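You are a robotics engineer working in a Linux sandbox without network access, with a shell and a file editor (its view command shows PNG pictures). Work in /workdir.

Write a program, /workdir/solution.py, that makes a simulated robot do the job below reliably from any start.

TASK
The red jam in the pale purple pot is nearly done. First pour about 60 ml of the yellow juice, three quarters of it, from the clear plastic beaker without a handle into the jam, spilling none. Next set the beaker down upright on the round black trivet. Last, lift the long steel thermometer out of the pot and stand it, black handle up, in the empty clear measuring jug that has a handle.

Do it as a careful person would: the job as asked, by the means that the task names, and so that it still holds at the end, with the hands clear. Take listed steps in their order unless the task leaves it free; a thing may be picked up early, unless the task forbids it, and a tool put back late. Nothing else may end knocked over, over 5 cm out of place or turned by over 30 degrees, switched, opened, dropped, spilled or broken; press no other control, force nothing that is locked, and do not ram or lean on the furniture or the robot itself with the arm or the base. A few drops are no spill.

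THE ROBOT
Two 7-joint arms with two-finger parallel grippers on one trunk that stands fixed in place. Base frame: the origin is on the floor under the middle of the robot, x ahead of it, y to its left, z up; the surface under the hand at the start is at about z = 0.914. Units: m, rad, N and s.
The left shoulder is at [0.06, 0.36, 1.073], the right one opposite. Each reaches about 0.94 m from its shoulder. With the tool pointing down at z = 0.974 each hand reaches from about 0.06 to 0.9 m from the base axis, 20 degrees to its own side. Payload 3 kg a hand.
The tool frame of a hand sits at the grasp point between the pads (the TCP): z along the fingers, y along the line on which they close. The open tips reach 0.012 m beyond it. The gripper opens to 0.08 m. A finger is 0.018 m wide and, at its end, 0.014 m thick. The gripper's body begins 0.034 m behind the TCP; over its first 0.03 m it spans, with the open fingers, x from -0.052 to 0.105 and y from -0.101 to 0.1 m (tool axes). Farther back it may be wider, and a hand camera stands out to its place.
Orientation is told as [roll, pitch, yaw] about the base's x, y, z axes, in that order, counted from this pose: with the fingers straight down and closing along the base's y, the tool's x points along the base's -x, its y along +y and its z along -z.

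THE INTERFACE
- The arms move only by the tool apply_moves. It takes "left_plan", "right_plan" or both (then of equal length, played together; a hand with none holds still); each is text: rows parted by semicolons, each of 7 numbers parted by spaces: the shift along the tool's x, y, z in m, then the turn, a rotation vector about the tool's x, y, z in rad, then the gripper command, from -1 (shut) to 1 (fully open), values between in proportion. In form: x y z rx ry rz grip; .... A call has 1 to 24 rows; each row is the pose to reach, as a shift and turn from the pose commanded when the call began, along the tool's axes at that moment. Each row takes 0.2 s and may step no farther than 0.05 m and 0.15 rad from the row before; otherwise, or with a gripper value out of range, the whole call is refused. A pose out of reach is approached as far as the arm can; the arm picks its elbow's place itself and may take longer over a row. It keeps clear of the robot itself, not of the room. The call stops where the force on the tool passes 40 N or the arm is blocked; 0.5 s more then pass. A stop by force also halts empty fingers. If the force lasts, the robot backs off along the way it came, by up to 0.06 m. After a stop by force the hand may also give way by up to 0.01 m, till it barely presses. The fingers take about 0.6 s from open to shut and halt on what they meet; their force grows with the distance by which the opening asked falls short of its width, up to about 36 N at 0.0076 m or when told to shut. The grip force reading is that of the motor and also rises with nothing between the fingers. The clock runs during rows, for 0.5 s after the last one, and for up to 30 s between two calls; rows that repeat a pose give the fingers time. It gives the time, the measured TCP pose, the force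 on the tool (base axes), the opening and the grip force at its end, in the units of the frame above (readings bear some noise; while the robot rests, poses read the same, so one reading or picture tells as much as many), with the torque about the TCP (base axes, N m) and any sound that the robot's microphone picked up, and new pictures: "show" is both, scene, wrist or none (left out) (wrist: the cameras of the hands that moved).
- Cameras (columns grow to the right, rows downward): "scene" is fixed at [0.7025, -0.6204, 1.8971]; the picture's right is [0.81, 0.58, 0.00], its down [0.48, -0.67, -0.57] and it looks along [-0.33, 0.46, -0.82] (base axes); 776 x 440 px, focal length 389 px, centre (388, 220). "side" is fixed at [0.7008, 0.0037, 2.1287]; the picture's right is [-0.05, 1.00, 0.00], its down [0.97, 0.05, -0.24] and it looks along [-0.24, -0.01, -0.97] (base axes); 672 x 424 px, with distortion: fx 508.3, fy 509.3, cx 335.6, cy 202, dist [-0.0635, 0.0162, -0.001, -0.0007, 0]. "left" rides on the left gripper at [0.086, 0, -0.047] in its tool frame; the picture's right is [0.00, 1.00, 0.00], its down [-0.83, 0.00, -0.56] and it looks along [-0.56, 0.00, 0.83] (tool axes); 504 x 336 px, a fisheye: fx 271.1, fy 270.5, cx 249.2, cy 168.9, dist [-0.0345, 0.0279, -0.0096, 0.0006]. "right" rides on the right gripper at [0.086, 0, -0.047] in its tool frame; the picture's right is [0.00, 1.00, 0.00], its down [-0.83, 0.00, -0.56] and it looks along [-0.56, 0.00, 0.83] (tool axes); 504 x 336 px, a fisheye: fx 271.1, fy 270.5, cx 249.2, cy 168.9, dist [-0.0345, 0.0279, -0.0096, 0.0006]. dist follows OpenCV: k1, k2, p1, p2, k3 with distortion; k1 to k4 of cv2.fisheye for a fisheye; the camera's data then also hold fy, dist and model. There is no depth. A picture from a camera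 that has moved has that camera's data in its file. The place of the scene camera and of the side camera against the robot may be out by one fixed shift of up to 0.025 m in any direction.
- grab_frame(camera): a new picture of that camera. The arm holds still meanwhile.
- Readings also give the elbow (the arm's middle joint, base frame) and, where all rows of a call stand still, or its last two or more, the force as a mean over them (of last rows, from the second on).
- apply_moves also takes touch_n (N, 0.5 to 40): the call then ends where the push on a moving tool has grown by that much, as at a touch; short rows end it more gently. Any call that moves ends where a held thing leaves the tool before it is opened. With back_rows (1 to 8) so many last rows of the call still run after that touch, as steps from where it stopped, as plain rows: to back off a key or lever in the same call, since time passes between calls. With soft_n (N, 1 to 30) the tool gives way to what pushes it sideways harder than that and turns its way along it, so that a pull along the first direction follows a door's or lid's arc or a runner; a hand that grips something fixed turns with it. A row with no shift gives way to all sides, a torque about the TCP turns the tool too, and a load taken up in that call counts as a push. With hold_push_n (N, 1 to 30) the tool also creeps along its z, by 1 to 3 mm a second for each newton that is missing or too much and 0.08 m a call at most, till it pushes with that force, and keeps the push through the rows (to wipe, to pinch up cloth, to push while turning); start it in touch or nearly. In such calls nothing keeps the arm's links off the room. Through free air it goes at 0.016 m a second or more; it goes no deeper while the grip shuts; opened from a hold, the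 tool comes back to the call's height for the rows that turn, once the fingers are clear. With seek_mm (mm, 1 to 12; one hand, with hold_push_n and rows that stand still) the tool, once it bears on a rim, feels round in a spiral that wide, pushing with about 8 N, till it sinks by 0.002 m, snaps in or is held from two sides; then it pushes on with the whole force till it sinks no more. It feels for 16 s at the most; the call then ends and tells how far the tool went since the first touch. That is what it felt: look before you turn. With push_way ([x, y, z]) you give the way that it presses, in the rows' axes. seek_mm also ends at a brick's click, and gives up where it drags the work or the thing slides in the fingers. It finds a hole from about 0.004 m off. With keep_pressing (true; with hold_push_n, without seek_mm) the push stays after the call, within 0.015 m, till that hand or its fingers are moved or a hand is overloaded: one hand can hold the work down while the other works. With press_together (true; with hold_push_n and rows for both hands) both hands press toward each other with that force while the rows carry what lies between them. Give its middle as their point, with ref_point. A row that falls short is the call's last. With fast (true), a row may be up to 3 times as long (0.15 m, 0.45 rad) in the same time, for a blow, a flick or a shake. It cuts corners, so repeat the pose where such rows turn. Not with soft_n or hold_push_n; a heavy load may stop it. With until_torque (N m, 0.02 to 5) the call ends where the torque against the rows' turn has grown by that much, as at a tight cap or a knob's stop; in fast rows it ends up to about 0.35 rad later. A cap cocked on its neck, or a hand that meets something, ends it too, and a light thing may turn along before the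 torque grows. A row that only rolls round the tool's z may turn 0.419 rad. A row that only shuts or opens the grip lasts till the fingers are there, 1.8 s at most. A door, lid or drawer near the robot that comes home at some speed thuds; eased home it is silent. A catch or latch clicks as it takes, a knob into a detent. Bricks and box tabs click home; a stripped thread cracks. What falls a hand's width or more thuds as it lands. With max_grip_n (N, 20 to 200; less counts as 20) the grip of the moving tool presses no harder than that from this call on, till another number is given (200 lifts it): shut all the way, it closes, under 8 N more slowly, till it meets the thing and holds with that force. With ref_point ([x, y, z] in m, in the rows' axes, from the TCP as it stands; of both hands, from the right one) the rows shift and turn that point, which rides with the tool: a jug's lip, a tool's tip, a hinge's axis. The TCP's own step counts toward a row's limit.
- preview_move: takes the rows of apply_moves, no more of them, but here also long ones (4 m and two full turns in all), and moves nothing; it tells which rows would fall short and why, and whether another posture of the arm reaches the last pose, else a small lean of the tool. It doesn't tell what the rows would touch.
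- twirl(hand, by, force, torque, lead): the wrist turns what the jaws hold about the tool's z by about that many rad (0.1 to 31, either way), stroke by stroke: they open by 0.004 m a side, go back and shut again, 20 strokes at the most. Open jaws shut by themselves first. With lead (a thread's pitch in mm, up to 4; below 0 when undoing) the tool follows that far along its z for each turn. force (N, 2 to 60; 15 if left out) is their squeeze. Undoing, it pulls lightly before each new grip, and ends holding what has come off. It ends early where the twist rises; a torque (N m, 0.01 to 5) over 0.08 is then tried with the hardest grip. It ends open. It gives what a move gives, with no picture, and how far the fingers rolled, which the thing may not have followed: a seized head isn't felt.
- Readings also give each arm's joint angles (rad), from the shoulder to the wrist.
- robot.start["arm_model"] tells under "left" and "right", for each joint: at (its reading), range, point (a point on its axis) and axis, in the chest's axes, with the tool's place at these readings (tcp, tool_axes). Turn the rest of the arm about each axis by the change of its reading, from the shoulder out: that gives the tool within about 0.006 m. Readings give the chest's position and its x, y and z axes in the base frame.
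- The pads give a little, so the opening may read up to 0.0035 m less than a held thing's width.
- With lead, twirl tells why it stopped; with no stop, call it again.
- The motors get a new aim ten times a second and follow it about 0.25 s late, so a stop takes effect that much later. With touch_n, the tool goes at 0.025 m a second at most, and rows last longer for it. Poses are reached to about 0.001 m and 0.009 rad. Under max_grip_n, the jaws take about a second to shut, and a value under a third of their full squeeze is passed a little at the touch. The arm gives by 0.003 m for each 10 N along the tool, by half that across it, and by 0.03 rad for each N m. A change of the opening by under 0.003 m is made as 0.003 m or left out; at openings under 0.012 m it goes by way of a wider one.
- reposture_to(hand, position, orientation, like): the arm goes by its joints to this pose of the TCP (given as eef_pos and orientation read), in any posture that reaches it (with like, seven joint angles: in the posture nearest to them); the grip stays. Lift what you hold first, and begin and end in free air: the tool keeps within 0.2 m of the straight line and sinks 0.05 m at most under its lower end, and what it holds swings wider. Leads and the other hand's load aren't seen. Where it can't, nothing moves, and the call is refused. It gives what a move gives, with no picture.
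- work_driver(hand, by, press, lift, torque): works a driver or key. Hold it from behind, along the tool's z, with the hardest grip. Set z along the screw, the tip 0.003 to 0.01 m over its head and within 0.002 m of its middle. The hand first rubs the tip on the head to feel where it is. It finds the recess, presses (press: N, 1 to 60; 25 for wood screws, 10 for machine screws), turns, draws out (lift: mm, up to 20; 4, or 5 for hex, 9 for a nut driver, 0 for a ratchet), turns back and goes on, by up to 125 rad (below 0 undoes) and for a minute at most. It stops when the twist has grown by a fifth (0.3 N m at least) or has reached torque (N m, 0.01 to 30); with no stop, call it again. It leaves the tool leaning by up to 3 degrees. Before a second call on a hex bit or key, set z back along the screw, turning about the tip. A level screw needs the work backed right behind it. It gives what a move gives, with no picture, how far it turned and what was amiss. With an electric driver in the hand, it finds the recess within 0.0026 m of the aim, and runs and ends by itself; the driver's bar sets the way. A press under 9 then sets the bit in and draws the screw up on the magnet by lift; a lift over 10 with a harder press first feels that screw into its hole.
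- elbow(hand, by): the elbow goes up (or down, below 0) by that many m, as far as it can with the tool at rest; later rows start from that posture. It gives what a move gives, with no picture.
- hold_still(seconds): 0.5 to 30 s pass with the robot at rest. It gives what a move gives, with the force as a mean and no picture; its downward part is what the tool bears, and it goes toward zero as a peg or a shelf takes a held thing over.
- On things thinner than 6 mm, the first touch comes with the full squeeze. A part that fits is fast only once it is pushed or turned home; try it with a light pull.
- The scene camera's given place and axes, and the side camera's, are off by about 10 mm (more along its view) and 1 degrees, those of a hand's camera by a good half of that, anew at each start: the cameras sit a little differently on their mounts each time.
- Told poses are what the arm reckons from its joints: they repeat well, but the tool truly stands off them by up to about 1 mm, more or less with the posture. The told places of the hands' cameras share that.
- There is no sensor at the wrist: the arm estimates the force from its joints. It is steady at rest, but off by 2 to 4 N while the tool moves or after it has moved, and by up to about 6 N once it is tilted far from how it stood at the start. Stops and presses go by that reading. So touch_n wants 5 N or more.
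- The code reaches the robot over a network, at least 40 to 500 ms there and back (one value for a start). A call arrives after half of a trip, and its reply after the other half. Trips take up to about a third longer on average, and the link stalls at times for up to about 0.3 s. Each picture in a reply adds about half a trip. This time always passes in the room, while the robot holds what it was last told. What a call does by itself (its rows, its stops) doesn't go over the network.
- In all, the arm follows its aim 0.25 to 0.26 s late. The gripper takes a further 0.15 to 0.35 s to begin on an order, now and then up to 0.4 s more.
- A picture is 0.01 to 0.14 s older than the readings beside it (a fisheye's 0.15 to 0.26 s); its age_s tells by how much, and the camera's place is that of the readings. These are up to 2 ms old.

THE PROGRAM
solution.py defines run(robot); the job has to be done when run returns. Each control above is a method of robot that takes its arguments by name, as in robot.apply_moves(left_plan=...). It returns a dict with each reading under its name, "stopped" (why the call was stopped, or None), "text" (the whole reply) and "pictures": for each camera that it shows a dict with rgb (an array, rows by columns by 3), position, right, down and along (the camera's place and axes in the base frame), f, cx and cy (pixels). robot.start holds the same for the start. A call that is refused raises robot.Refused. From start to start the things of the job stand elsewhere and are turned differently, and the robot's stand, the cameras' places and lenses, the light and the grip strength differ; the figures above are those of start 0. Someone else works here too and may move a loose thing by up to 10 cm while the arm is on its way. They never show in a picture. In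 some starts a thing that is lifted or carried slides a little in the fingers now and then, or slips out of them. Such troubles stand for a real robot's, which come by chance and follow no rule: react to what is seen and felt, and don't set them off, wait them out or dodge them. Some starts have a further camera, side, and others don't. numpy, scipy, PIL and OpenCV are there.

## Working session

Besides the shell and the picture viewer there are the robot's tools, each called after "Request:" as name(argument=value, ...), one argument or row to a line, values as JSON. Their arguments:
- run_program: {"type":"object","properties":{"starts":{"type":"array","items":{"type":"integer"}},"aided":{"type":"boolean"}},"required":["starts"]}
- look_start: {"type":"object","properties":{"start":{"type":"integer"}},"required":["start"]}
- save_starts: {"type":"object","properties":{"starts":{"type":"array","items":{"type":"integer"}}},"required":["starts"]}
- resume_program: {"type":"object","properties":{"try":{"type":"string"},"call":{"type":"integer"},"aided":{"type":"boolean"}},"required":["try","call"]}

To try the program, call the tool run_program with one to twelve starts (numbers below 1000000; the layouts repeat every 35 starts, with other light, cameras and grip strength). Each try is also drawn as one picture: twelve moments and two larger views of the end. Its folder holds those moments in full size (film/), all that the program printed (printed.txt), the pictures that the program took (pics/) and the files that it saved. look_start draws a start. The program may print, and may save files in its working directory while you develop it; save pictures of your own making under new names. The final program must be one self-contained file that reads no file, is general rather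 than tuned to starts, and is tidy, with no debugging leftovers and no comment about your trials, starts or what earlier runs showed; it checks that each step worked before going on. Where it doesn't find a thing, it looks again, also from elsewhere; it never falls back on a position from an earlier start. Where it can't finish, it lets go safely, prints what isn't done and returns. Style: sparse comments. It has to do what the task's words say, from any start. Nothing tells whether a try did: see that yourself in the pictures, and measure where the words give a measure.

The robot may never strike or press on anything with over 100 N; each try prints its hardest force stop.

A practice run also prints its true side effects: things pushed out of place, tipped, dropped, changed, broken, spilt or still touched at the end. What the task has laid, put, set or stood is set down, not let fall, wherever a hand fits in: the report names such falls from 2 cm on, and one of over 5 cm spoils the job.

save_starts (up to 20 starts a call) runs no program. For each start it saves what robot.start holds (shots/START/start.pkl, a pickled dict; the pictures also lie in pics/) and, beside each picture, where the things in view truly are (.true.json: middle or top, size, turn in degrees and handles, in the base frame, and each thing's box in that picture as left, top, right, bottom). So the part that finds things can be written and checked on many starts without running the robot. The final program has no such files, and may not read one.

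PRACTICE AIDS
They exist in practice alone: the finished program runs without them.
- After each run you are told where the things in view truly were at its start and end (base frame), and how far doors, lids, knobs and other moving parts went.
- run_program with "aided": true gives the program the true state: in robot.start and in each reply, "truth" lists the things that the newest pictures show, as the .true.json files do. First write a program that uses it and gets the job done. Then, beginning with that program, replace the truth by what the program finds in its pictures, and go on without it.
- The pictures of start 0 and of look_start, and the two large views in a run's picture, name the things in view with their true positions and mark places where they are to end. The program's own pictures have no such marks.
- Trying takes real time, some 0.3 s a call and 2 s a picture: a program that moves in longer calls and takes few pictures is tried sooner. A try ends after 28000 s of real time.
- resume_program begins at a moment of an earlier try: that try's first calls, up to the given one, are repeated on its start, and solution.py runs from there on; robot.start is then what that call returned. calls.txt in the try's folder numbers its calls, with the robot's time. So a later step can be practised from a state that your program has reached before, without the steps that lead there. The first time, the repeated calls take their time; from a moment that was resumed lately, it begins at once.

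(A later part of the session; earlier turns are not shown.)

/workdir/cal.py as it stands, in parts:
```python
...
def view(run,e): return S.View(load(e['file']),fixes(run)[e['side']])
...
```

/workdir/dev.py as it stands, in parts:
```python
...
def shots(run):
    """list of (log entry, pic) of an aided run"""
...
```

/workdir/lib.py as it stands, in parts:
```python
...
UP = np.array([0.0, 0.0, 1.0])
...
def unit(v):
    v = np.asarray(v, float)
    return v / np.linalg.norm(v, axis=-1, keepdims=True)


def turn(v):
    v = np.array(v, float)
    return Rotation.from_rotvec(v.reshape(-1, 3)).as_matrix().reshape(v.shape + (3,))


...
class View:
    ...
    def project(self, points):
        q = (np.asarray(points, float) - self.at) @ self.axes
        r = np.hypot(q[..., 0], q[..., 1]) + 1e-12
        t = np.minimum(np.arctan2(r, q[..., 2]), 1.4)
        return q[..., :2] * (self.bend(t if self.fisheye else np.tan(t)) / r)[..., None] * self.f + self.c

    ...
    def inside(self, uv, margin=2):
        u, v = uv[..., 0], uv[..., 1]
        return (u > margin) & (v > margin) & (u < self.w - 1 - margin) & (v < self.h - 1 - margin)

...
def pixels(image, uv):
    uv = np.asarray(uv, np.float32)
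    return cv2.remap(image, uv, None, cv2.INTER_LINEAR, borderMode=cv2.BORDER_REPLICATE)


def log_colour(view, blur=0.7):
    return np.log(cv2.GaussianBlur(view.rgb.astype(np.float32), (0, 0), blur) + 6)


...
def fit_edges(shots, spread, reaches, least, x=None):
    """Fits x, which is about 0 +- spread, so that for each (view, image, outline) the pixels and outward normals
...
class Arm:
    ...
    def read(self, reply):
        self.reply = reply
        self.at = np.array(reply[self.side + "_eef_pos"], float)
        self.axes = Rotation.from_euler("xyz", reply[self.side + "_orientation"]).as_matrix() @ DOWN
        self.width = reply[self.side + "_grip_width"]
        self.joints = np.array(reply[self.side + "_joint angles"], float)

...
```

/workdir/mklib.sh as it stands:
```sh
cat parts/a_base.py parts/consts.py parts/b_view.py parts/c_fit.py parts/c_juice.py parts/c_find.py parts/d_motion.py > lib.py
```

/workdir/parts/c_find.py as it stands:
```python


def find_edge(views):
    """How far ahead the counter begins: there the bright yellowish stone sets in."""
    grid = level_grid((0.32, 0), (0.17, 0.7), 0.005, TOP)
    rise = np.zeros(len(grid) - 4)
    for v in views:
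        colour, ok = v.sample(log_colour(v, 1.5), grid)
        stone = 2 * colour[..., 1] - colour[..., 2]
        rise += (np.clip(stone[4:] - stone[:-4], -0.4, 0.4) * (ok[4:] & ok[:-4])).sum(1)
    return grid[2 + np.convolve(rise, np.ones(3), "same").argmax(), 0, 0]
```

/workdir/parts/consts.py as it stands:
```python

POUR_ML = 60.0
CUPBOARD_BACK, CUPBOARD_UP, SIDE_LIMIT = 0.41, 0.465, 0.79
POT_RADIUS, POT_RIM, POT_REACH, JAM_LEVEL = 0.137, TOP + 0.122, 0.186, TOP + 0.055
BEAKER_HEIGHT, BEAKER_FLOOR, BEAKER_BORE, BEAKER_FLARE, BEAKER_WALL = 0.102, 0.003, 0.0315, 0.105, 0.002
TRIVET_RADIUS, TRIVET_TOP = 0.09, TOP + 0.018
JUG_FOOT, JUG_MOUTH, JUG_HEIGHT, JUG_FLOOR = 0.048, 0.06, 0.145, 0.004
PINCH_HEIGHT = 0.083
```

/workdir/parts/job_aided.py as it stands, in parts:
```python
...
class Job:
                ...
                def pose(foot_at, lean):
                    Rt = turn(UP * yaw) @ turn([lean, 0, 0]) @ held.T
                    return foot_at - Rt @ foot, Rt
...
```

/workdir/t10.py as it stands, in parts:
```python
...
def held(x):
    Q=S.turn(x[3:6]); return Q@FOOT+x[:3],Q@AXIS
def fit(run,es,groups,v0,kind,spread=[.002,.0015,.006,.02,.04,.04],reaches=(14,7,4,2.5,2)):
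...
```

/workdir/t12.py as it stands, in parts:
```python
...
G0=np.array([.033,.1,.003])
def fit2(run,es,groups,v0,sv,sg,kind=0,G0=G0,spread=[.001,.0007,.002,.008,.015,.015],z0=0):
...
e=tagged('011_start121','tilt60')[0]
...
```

View /workdir/v/a.png

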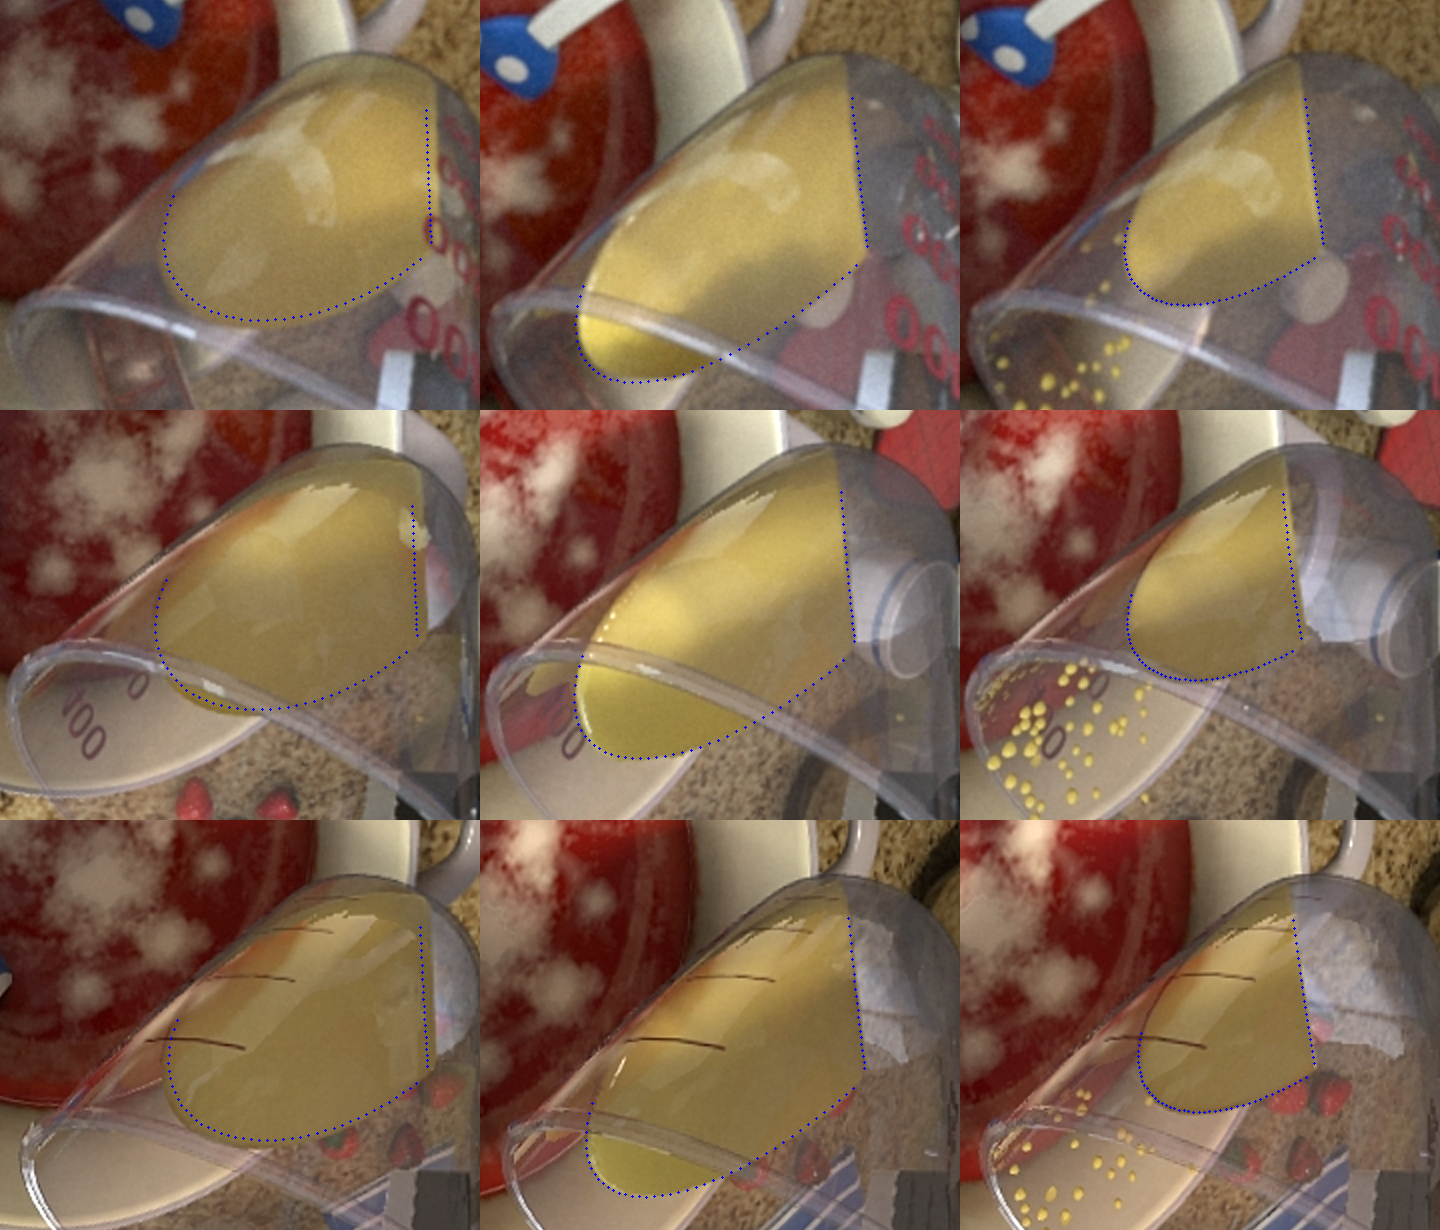

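```bash
cd /workdir && cat > t13.py <<'EOF'
from t12 import *
G=np.array([.034,.085,.002])
for run in RUNS:
    t=[e for e in shots(run) if e['tag'][:4]=='tilt']
    if not t: continue
    es=t[:4]+t[4:][-3:]; v0=[85,80,78,74]+([25,25,25] if len(t)>6 else [85])
    x,share,sh=fit2(run,es,range(len(es)),v0,[10]*len(es),[1e-7]*3,G0=G,z0=.0105*(run[-3:]=='120'))
    print(run[4:].ljust(9),np.round(x[9:]+v0,1),np.round(share,1),np.round(x[:6]*1000).astype(int),flush=True)
EOF
python t13.py
```

```text
start18   [84.3 82.9 70.  67.  20.2 20.5 27.3] [0.4 0.6 0.5 0.3 0.3 0.5 0.3] [  0   1   0   1 -22  -2]
start6    [82.6 70.9 70.  73.6 16.8 19.3 27. ] [0.6 0.3 0.5 0.3 0.4 0.4 0.3] [  0   1   0 -15 -17  -3]
start0    [81.4 73.1 72.2 72.5 81.8] [0.7 0.6 0.5 0.5 0.7] [ -1   1   3   9  31 -12]
start1    [81.1 71.1 72.6 70.  80.8] [0.8 0.5 0.5 0.5 0.8] [  0   0   0   3 -10  -3]
start12   [81.3 70.8 71.6 68.2 81.8] [0.8 0.5 0.5 0.5 0.8] [ 0  1  2  3 -6  0]
start13   [82.1 72.1 71.2 69.7 81.1] [0.7 0.5 0.5 0.6 0.7] [ -1   1   2  -1 -24  -5]
start2    [82.2 73.1 72.  71.8 81.5] [0.8 0.6 0.5 0.4 0.7] [ -1   2   2   2 -14  -5]
start3    [82.4 81.1 69.7 69.1 81.9] [0.2 0.7 0.5 0.3 0.7] [ -1   1   2   2 -18  -5]
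start5    [81.3 71.1 69.3 68.2 79. ] [0.7 0.4 0.5 0.5 0.7] [ -1   1   2   2 -16  -8]
start109  [82.9 73.7 71.1 70.9 19.  26.  26.7] [0.6 0.5 0.6 0.5 0.6 0.7 0.7] [ -1   2   1  -3 -18  -6]
start112  [85.2 73.6 74.1 72.2 20.4 28.4 28. ] [0.4 0.3 0.2 0.3 0.3 0.6 0.5] [  0   2   3   0 -27  -1]
start113  [83.9 73.5 75.1 72.1 25.  33.9 33.9] [0.5 0.5 0.4 0.4 0.6 0.6 0.5] [  1   1   1   0 -19   7]
start114  [81.1 70.  70.7 71.9 22.2 28.9 28.8] [0.6 0.3 0.4 0.5 0.3 0.7 0.8] [  0   0   0   9 -20   4]
start115  [83.1 72.  70.4 70.2 19.7 26.4 26.5] [0.5 0.5 0.6 0.6 0.5 0.7 0.7] [  0   2   2  -3 -14   1]
start119  [80.8 73.  69.4 70.5 22.2 30.6 30.1] [0.5 0.4 0.4 0.4 0.2 0.6 0.7] [  0   1   0   3 -20   2]
start120  [82.  72.4 73.1 70.6 22.9 28.2 28.3] [0.7 0.6 0.5 0.5 0.5 0.5 0.7] [  0   1   3   4 -23  -2]
start121  [79.7 72.3 71.4 69.4 19.7 26.7 26. ] [0.6 0.4 0.5 0.4 0.4 0.8 0.7] [ 1  1  1  8 -7  7]
start122  [82.3 73.  71.8 69.9 21.6 28.5 28.1] [0.7 0.7 0.5 0.6 0.4 0.7 0.7] [ 0  1  1  2 -7  3]
```

```bash
cd /workdir
python - <<'EOF'
s=open('/workdir/parts/consts.py').read()
s=s.replace("0.102, 0.003, 0.0315, 0.105, 0.002","0.102, 0.002, 0.0337, 0.085, 0.002")
open('/workdir/parts/consts.py','w').write(s)
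EOF
cat > parts/c_juice.py <<'EOF'


def beaker_radius(height):
    return BEAKER_BORE + BEAKER_FLARE * (height - BEAKER_FLOOR)


def juice_ml(lean, level):
    """The volume under a level, counted from the middle of the foot, in a beaker that leans so."""
    step = (BEAKER_HEIGHT - BEAKER_FLOOR) / 200
    h = BEAKER_FLOOR + (np.arange(200) + 0.5) * step
    r = beaker_radius(h)
    k = np.clip((h * np.cos(lean) - level) / (r * np.sin(lean)), -1, 1)
    return 1e6 * step * np.sum(r * r * (np.arccos(k) - k * np.sqrt(1 - k * k)))


def shore(view, foot, axis, ml):
    """The far edge of the juice's surface in a tipped beaker: along the wall and across the floor."""
    lean, side = np.arccos(axis[2]), unit(np.cross(axis, UP))
    low = np.cross(axis, side)
    side = side * np.sign(side @ (foot - view.at))
    level = brentq(lambda z: juice_ml(lean, z) - np.clip(ml, 1, 170), -0.05, 0.12, xtol=1e-10)
    wet = np.arccos(np.clip((BEAKER_FLOOR * np.cos(lean) - level) / (BEAKER_BORE * np.sin(lean)), -0.99, 0.98))
    a = wet * np.linspace(-0.25, 0.95, 44)[:, None]
    out = np.cos(a) * low + np.sin(a) * side
    base, rise = axis * BEAKER_FLOOR + BEAKER_BORE * out, axis + BEAKER_FLARE * out
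    wall = base + rise * ((level - base[:, 2]) / rise[:, 2])[:, None]
    floor = axis * BEAKER_FLOOR + BEAKER_BORE * (np.cos(wet) * low + np.sin(wet) * np.linspace(0.9, -0.6, 22)[:, None] * side)
    lines = [view.project(foot + line) for line in (wall, floor)]
    uv, normal = np.vstack(lines), unit(np.vstack([np.gradient(line, axis=0) for line in lines])[:, ::-1] * [1, -1])
    return uv, normal * np.sign(np.sum(normal * (uv - (lines[0][9] + lines[1][11]) / 2), 1))[:, None]


def yellowness(view):
    r, g, b = np.moveaxis(log_colour(view), -1, 0)
    return (g - b) - 1.3 * (r - g)


def edge_strength(view, image, uv, normal, cap):
    fall = pixels(image, (uv - 2 * normal)[None])[0] - pixels(image, (uv + 2 * normal)[None])[0]
    return np.mean(np.clip(fall, -cap, cap) * view.inside(uv)) / cap


def gauge(view, pose, held, guesses):
    """The juice in the held, tipped beaker. Gives the ml, the beaker's (foot, axis) in the tool frame and how well it fits."""
    image = yellowness(view)

    def shifted(x):
        Q = turn(x[3:6])
        return Q @ held[0] + x[:3], Q @ held[1]

    def outline(v, x):
        foot, axis = shifted(x)
        return shore(v, pose[0] + pose[1] @ foot, pose[1] @ axis, np.mean(guesses) + x[6])

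    starts = [np.array([0, 0, z, 0, swing, 0, ml - np.mean(guesses)])
              for z in np.arange(-0.003, 0.022, 0.003) for swing in np.arange(-0.2, 0.21, 0.05) for ml in guesses]
    starts.sort(key=lambda x: 4 * abs(x[2]) + 0.3 * abs(x[4]) - edge_strength(view, image, *outline(view, x), 0.12))
    spread = [0.0012, 0.0008, 0.008, 0.01, 0.08, 0.015, 40]
    x, share = max((fit_edges([(view, image, outline)], spread, (5, 3, 2), 0.05, x) for x in starts[:4]),
                   key=lambda fit: fit[1][0] - 0.01 * np.sum((fit[0] / spread) ** 2))
    return np.mean(guesses) + x[6], shifted(x), share[0]
EOF
sh mklib.sh; cat > t14.py <<'EOF'
from t12 import *
H=held(np.array([0,.0008,.001,.02,0,0]))
for run in RUNS:
    t=[e for e in shots(run) if e['tag'][:4]=='tilt']
    if not t: continue
    print(run[4:].ljust(9),end='')
    for e,g in [(t[0],np.arange(56,110,4))]+([(x,np.arange(8,50,3)) for x in t[-2:] if x['tag']!='tilt68'] if len(t)>6 else [(t[-1],np.arange(56,110,4))]):
        t0=time.time(); ml,h,share=S.gauge(view(run,e),(e['p'],e['R']),H,g)
        print('%5.1f %.2f'%(ml,share),np.round((h[0]-H[0])*1000).astype(int),np.round((h[1]-H[1])[:2]*57,1),end=' | ')
    print(round(time.time()-t0,1),flush=True)
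EOF
python t14.py
```

```text
start18   80.4 0.65 [-2  0 -3] [1.  0.1] |  28.5 0.71 [ 0  0 -2] [0.3 0.1] | 1.1
start6    80.3 0.80 [-1  1 -2] [ 0.8 -0.2] |  27.9 0.74 [ 3  0 -2] [-2.  0.] | 1.0
start0    79.2 0.68 [3 0 0] [-2.4 -0.1] |  79.2 0.68 [3 0 0] [-2.6  0. ] | 1.0
start1    77.9 0.76 [ 0  0 -3] [ 0.2 -0.2] |  78.5 0.74 [ 0  0 -2] [ 0.4 -0.1] | 1.0
start12   80.4 0.80 [0 0 0] [ 0.5 -0. ] |  79.4 0.82 [0 0 0] [ 0.2 -0.1] | 0.9
start13   80.0 0.79 [-2  1  0] [ 1.  -0.1] |  79.5 0.80 [-2  1  0] [ 1.1 -0.1] | 1.0
start2    80.2 0.82 [-1  1  0] [ 0.6 -0.3] |  79.8 0.73 [-1  1  0] [ 0.3 -0.3] | 1.1
start3    85.0 0.64 [-5  1  4] [ 3.2 -0.1] |  80.0 0.82 [-2  1  0] [ 1.  -0.3] | 0.9
start5    79.3 0.77 [-2  1  0] [ 0.6 -0. ] |  78.0 0.77 [-2  1  0] [ 1.  -0.2] | 1.0
start109  65.9 0.59 [-4  0 -5] [2.4 0. ] |  26.4 0.83 [-3  1  0] [ 1.1 -0.2] |  26.1 0.86 [-2  1  0] [ 0.5 -0.4] | 1.0
start112  87.5 0.56 [-6  1  3] [ 3.3 -0. ] |  28.8 0.59 [-3  0  2] [ 1.8 -0. ] |  28.1 0.48 [-2  1  2] [ 0.8 -0.2] | 1.1
start113  82.3 0.64 [ 0  0 -1] [ 0.5 -0.1] |  34.2 0.68 [ 0 -1  0] [0.9 0.1] |  33.1 0.64 [-1  0  0] [ 0.8 -0. ] | 1.1
start114  79.1 0.76 [-1 -1 -2] [1.1 0.2] |  28.1 0.79 [ 0 -1 -2] [1.  0.2] |  27.9 0.76 [ 0 -1 -3] [0.5 0.1] | 1.0
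start115  82.0 0.61 [-2  1  1] [ 0.5 -0.1] |  26.9 0.74 [-2  0  2] [1.3 0. ] |  27.0 0.74 [-1  1  2] [ 0.5 -0.1] | 1.1
start119  79.4 0.56 [-2  0 -1] [ 1.5 -0. ] |  29.5 0.67 [-2  0 -2] [1.3 0.1] |  29.0 0.68 [ 0  0 -3] [ 0.  -0.1] | 1.0
start120  80.6 0.71 [-2  1 12] [ 1.1 -0.2] |  27.9 0.65 [-3  0 12] [ 2.2 -0. ] |  27.6 0.77 [-1  1 10] [ 0.9 -0.3] | 1.0
start121  77.9 0.76 [ 1  0 -2] [ 0.2 -0. ] |  26.0 0.76 [ 1  0 -1] [0.4 0.1] |  25.6 0.83 [ 1  0 -1] [-0.1  0.1] | 1.0
start122  81.5 0.82 [ 0  0 -1] [ 0.6 -0.1] |  28.8 0.86 [0 0 0] [0.4 0.2] |  27.9 0.77 [ 0  0 -1] [ 0.5 -0. ] | 1.0
```

```bash
cd /workdir && ls && wc -l a_base.py consts.py b_view.py c_fit.py c_juice.py c_find.py d_motion.py job_aided.py && cat a_base.py consts.py b_view.py
```

```text
build_aided.sh
cache
cal.py
dev.py
fake.py
fix004.npy
lib.py
lib0.py
log.json
mklib.sh
mont.py
o1.txt
o2.txt
parts
pics
runs
shots
solution.py
start0
t1.py
t10.py
t11.py
t12.py
t13.py
t14.py
t2.py
t3.py
t4.py
t5.py
t6.py
t7.py
t8.py
t9.py
tab.py
tf.py
v
why.py
0 totalwc: a_base.py: No such file or directory
wc: consts.py: No such file or directory
wc: b_view.py: No such file or directory
wc: c_fit.py: No such file or directory
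wc: c_juice.py: No such file or directory
wc: c_find.py: No such file or directory
wc: d_motion.py: No such file or directory
wc: job_aided.py: No such file or directory
```

```bash
cd /workdir && cat c_fit.py c_juice.py c_find.py
```

```text
cat: c_fit.py: No such file or directory
cat: c_juice.py: No such file or directory
cat: c_find.py: No such file or directory
```

```bash
cd /workdir && cat d_motion.py job_aided.py
```

```text
cat: d_motion.py: No such file or directory
cat: job_aided.py: No such file or directory
```

```bash
cd /workdir && cat dev.py cal.py mklib.sh build_aided.sh t8.py; ls runs | head -50
```

```text
import glob,json,cv2,numpy as np,os
from mont import mont
def load(f):
    d=json.load(open(f[:-4]+'.json')); d['rgb']=cv2.imread(f)[...,::-1].copy(); return d
def pics(run,cam):
    r=glob.glob(f'runs/{run}*')[0]
    return [load(f) for f in sorted(glob.glob(f'{r}/pics/*_{cam}.png'))]
def canvas(v,s=3): return cv2.resize(v.rgb[...,::-1],None,fx=s,fy=s,interpolation=cv2.INTER_CUBIC)
def dots(im,v,P,s=3,col=(0,255,0),r=1):
    for u in v.project(np.asarray(P).reshape(-1,3)):
        cv2.circle(im,(int(round((u[0]+.5)*s-.5)),int(round((u[1]+.5)*s-.5))),r,col,-1)
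def crop(im,v,P,half,s=3):
    u=(v.project(P)*s).astype(int); im=cv2.copyMakeBorder(im,half,half,half,half,0)
    u=np.clip(u,0,[v.w*s,v.h*s])
    return im[u[1]:u[1]+2*half,u[0]:u[0]+2*half]
def shots(run):
    """list of (log entry, pic) of an aided run"""
    r=glob.glob(f'runs/{run}')[0]
    f=glob.glob(f'{r}/**/log.json',recursive=True)[0]
    L=json.load(open(f))
    fs=sorted(x for x in glob.glob(f'{r}/pics/*.png') if not os.path.basename(x).startswith('000_'))
    assert len(fs)==len(L),(len(fs),len(L))
    for e,f in zip(L,fs): e['file']=f; e['p']=np.array(e['p']); e['R']=np.array(e['R'])
    return L
def tagged(run,*tags): return [e for e in shots(run) if e['tag'] in tags]
import numpy as np,time,pickle,os,sys,glob
from dev import *
import lib as S
def views(run,side,tags,fix=None):
    return [S.View(load(e['file']),fix) for e in shots(run) if e['side']==side and e['tag'] in tags]
def fixes(run):
    f=f'cache/{run}.fix.pkl'
    if os.path.exists(f): return pickle.load(open(f,'rb'))
    out={}
    for side in('left','right'):
        out[side]=S.find_mount(views(run,side,('survey','beaker top','jug top','beaker placed','handle','beaker pre')))
    pickle.dump(out,open(f,'wb')); return out
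if __name__=='__main__':
  for run in sys.argv[1:]:
    for side in('left','right'):
        t=time.time(); a=S.find_mount(views(run,side,('survey',))); t=time.time()-t
        b=fixes(run)[side]
        print(run,side,np.round(a*1000,1),'diff',np.round((a-b)*1000,1),round(t,1))
def therm(e):
    th=e['truth']['jam thermometer']; yaw,t=th['yaw']*S.DEG,th['tilt']*S.DEG
    wx,out=S.heading(yaw),S.heading(yaw+np.pi/2); up=S.UP*np.cos(t)+out*np.sin(t)
    return np.array(th['centre'])+.004*wx,np.stack([wx,np.cross(up,wx),up],1)
def view(run,e): return S.View(load(e['file']),fixes(run)[e['side']])
RUNS=[r[5:] for r in sorted(glob.glob('runs/009*')+glob.glob('runs/01[01]*')) if r[5:] not in('009_start0','010_start4')]
def survey(run): return [view(run,e) for e in tagged(run,'survey')]
def truth(run): return tagged(run,'beaker top')[0]['truth']
cat parts/a_base.py parts/consts.py parts/b_view.py parts/c_fit.py parts/c_juice.py parts/c_find.py parts/d_motion.py > lib.py
sh mklib.sh; cat lib.py parts/job_aided.py > solution.py
from cal import *
def loop(a0,a1,h1,h2,e):
    t=np.linspace(0,np.pi/2,7)[1:]
    half=np.r_[np.c_[np.linspace(a0,a1,8),np.linspace(.100,h1,8)],np.c_[a1*np.abs(np.cos(t))**e,h1+(h2-h1)*np.sin(t)**e]]
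    a,h=np.r_[half,half[-2::-1]*[-1,1]].T
    return np.c_[a,0*a,h]
sh=[]
X0=np.array([0,-.006,0,.0135,.0165,.128,.139,.8,.0045])
for run in ('010_start0','010_start5','010_start13','009_start18','009_start6','010_start3','010_start1','010_start2','010_start12'):
    for e in tagged(run,'handle','handle pre'):
        v=view(run,e); c,F=therm(e)
        if abs(F[:,2]@S.unit(v.at-c-.11*F[:,2]))>.85: continue
        def o(v,x,c=c,F=F):
            x=x+X0; return S.tube_outline(v,c+(loop(*x[3:8])+[x[0],x[1],0])@F.T,x[8])
        sh.append((v,S.darkness(v),o))
x,share=S.fit_edges(sh,[.003,.005,1e-6,.003,.003,.003,.003,.2,.001],(8,5,3,2,2),.12)
print(np.round(x+X0,4),np.round(share,2))
ims=[]
for v,_,o in sh[:18]:
    im=canvas(v,3); im=np.clip(im*1.5,0,255).astype(np.uint8); uv=o(v,x)[0]
    for u in uv: cv2.circle(im,(int(u[0]*3+1.5),int(u[1]*3+1.5)),1,(0,255,0),-1)
    u=(uv.mean(0)*3).astype(int); ims.append(im[max(u[1]-130,0):u[1]+170,u[0]-125:u[0]+125])
mont(ims,6,'v/a.png')
002_start1
004_start0
005_start0
006_start0
007_start0
007_start22
008_start0
008_start4
009_start0
009_start18
009_start6
010_start0
010_start1
010_start12
010_start13
010_start2
010_start3
010_start4
010_start5
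011_start109
011_start112
011_start113
011_start114
011_start115
011_start116
011_start119
011_start120
011_start121
011_start122
012_start116
```

```bash
cd /workdir/parts && wc -l * && cat a_base.py consts.py b_view.py
```

```text
   65 a_base.py
  124 b_view.py
   85 base0.py
   11 c_find.py
   72 c_fit.py
   61 c_juice.py
    8 consts.py
  251 d_motion.py
   33 exp1.py
   61 exp2.py
   15 exp3.py
   44 exp4.py
   92 fit0.py
  300 job_aided.py
   56 kin0.py
  129 vis0.py
 1407 total
import cv2
import numpy as np
from scipy.optimize import brentq, least_squares
from scipy.spatial.transform import Rotation

TOP = 0.914
UP = np.array([0.0, 0.0, 1.0])
DOWN = np.diag([-1.0, 1.0, -1.0])
DEG = np.pi / 180
CAMERA_AT = np.array([0.086, 0.0, -0.047])
CAMERA_AXES = np.array([[0.0, -0.82703, -0.56216], [1.0, 0.0, 0.0], [0.0, -0.56216, 0.82703]])


class Trouble(Exception):
    """A step did not work."""


def unit(v):
    v = np.asarray(v, float)
    return v / np.linalg.norm(v, axis=-1, keepdims=True)


def turn(v):
    v = np.array(v, float)
    return Rotation.from_rotvec(v.reshape(-1, 3)).as_matrix().reshape(v.shape + (3,))


def rotvec(R):
    return Rotation.from_matrix(R).as_rotvec()


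def heading(a):
    return np.stack([np.cos(a), np.sin(a), 0 * np.asarray(a, float)], -1)


def bearing(v):
    return np.arctan2(v[..., 1], v[..., 0])


def wrap(a):
    return (a + np.pi) % (2 * np.pi) - np.pi


def at_height(p, z):
    return np.array([p[0], p[1], z])


def apart(a, b):
    return np.hypot(a[0] - b[0], a[1] - b[1])


def ring(middle, radius, n=90):
    return np.asarray(middle) + radius * heading(np.arange(n) * 2 * np.pi / n)


def facing(yaw):
    return turn(UP * yaw) @ DOWN


def view_pose(target, distance, yaw, dip):
    """The hand's pose that has its camera look at the target."""
    along = heading(yaw * DEG) * np.cos(dip * DEG) - UP * np.sin(dip * DEG)
    right = heading((yaw + 90) * DEG)
    R = np.stack([right, np.cross(along, right), along], 1) @ CAMERA_AXES.T
    return target - distance * along - R @ CAMERA_AT, R

POUR_ML = 60.0
CUPBOARD_BACK, CUPBOARD_UP, SIDE_LIMIT = 0.41, 0.465, 0.79
POT_RADIUS, POT_RIM, POT_REACH, JAM_LEVEL = 0.137, TOP + 0.122, 0.186, TOP + 0.055
BEAKER_HEIGHT, BEAKER_FLOOR, BEAKER_BORE, BEAKER_FLARE, BEAKER_WALL = 0.102, 0.002, 0.0337, 0.085, 0.002
TRIVET_RADIUS, TRIVET_TOP = 0.09, TOP + 0.018
JUG_FOOT, JUG_MOUTH, JUG_HEIGHT, JUG_FLOOR = 0.048, 0.06, 0.145, 0.004
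PINCH_HEIGHT = 0.083


class View:
    """A picture with its camera; `fix` is the shift and turn of the camera on its mount."""

    def __init__(self, pic, fix=None):
        self.pic, self.rgb = pic, np.asarray(pic["rgb"])
        self.h, self.w = self.rgb.shape[:2]
        self.f = np.array([pic["f"], pic.get("fy", pic["f"])], float)
        self.c = np.array([pic["cx"], pic["cy"]], float)
        self.k = np.array(pic.get("dist", [0, 0, 0, 0, 0]), float)
        self.fisheye = pic.get("model") == "fisheye"
        self.told_at = np.array(pic["position"], float)
        self.told_axes = Rotation.from_matrix(np.stack([pic["right"], pic["down"], pic["along"]], 1)).as_matrix()
        self.mount(np.zeros(6) if fix is None else fix)

    def mount(self, fix):
        self.at = self.told_at + self.told_axes @ fix[:3]
        self.axes = self.told_axes @ turn(fix[3:6])
        return self

    def bend(self, t):
        k, s = self.k, t * t
        if self.fisheye:
            return t * (1 + s * (k[0] + s * (k[1] + s * (k[2] + s * k[3]))))
        s = np.minimum(s, 1.5)
        return t * (1 + s * (k[0] + s * k[1]))

    def project(self, points):
        q = (np.asarray(points, float) - self.at) @ self.axes
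        r = np.hypot(q[..., 0], q[..., 1]) + 1e-12
        t = np.minimum(np.arctan2(r, q[..., 2]), 1.4)
        return q[..., :2] * (self.bend(t if self.fisheye else np.tan(t)) / r)[..., None] * self.f + self.c

    def rays(self, uv):
        m = (np.asarray(uv, float) - self.c) / self.f
        r = np.linalg.norm(m, axis=-1) + 1e-12
        t = r.copy()
        for _ in range(6):
            t = t + r - self.bend(t)
        t = t if self.fisheye else np.arctan(t)
        return np.concatenate([m * (np.sin(t) / r)[..., None], np.cos(t)[..., None]], -1) @ self.axes.T

    def on_level(self, uv, z):
        d = self.rays(uv)
        return self.at + d * ((z - self.at[2]) / np.minimum(d[..., 2], -1e-3))[..., None]

    def inside(self, uv, margin=2):
        u, v = uv[..., 0], uv[..., 1]
        return (u > margin) & (v > margin) & (u < self.w - 1 - margin) & (v < self.h - 1 - margin)

    def sample(self, image, points):
        uv = self.project(points).astype(np.float32)
        flat = uv.reshape(-1, 2)
        grid = np.resize(flat, (-(-len(flat) // 1000), 1000, 2))
        out = cv2.remap(image, grid, None, cv2.INTER_LINEAR, borderMode=cv2.BORDER_REPLICATE)
        out = out.reshape((-1,) + image.shape[2:])[:len(flat)]
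        return out.reshape(uv.shape[:-1] + image.shape[2:]), self.inside(uv)


def level_grid(middle, half, step, z):
    xs = middle[0] + np.arange(-half[0], half[0] + step / 2, step)
    ys = middle[1] + np.arange(-half[1], half[1] + step / 2, step)
    X, Y = np.meshgrid(xs, ys, indexing="ij")
    return np.stack([X, Y, np.full_like(X, z)], -1)


def softened(errors):
    return np.sign(errors) * np.sqrt(np.log1p(errors * errors))


def counter_matches(a, b, step=0.002, reach=14, half=11):
    """Pixel pairs of the same specks of the counter in two views."""
    grid = level_grid((a.at + b.at) / 2 + [0.08, 0, 0], (0.36, 0.42), step, TOP)
    flat = []
    for v in (a, b):
        grey, ok = v.sample(cv2.cvtColor(v.rgb, cv2.COLOR_RGB2GRAY).astype(np.float32), grid)
        ok &= (v.at[2] - TOP) / np.linalg.norm(grid - v.at, axis=-1) > 0.55
        grey = np.log(grey + 8)
        flat.append((cv2.GaussianBlur(grey, (0, 0), 0.9) - cv2.GaussianBlur(grey, (0, 0), 4), ok))
    (A, oka), (B, okb) = flat
    m = half + reach
    pa, pb = [], []
    for i in range(m, A.shape[0] - m, 16):
        for j in range(m, A.shape[1] - m, 16):
            box = np.s_[i - half:i + half + 1, j - half:j + half + 1]
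            if not (oka[box].all() and okb[box].all()):
                continue
            score = cv2.matchTemplate(B[i - m:i + m + 1, j - m:j + m + 1], A[box], cv2.TM_CCOEFF_NORMED)
            r, c = np.unravel_index(score.argmax(), score.shape)
            if score[r, c] < 0.72 or min(r, c) < 1 or max(r, c) >= 2 * reach:
                continue
            rest = score.copy()
            rest[max(r - 2, 0):r + 3, max(c - 2, 0):c + 3] = 0
            if rest.max() > 0.8 * score[r, c]:
                continue
            shift = [k - reach + 0.5 * (s[0] - s[2]) / (s[0] - 2 * s[1] + s[2] - 1e-9)
                     for k, s in ((r, score[r - 1:r + 2, c]), (c, score[r, c - 1:c + 2]))]
            pa.append(grid[i, j])
            pb.append(grid[i, j] + step * np.r_[shift, 0])
    if len(pa) < 6:
        return None
    return a.project(pa), b.project(pb)


def find_mount(views, fix=np.zeros(6)):
    """The camera's shift and turn on its mount that make the counter's specks agree in all views."""
    prior = np.array([0.005] * 3 + [0.01] * 3)
    for reach in (14, 5):
        for v in views:
            v.mount(fix)
        pairs = [(a, b, counter_matches(a, b, reach=reach)) for i, a in enumerate(views) for b in views[i + 1:i + 4]]
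        pairs = [p for p in pairs if p[2] is not None]

        def misfit(x):
            for v in views:
                v.mount(x * prior)
            gaps = [(a.on_level(ua, TOP) - b.on_level(ub, TOP))[:, :2].ravel() for a, b, (ua, ub) in pairs]
            return np.r_[softened(np.concatenate(gaps + [[]]) / (0.00014 * reach)) * 0.5, x]

        fix = least_squares(misfit, fix / prior).x * prior
    for v in views:
        v.mount(fix)
    return fix
```

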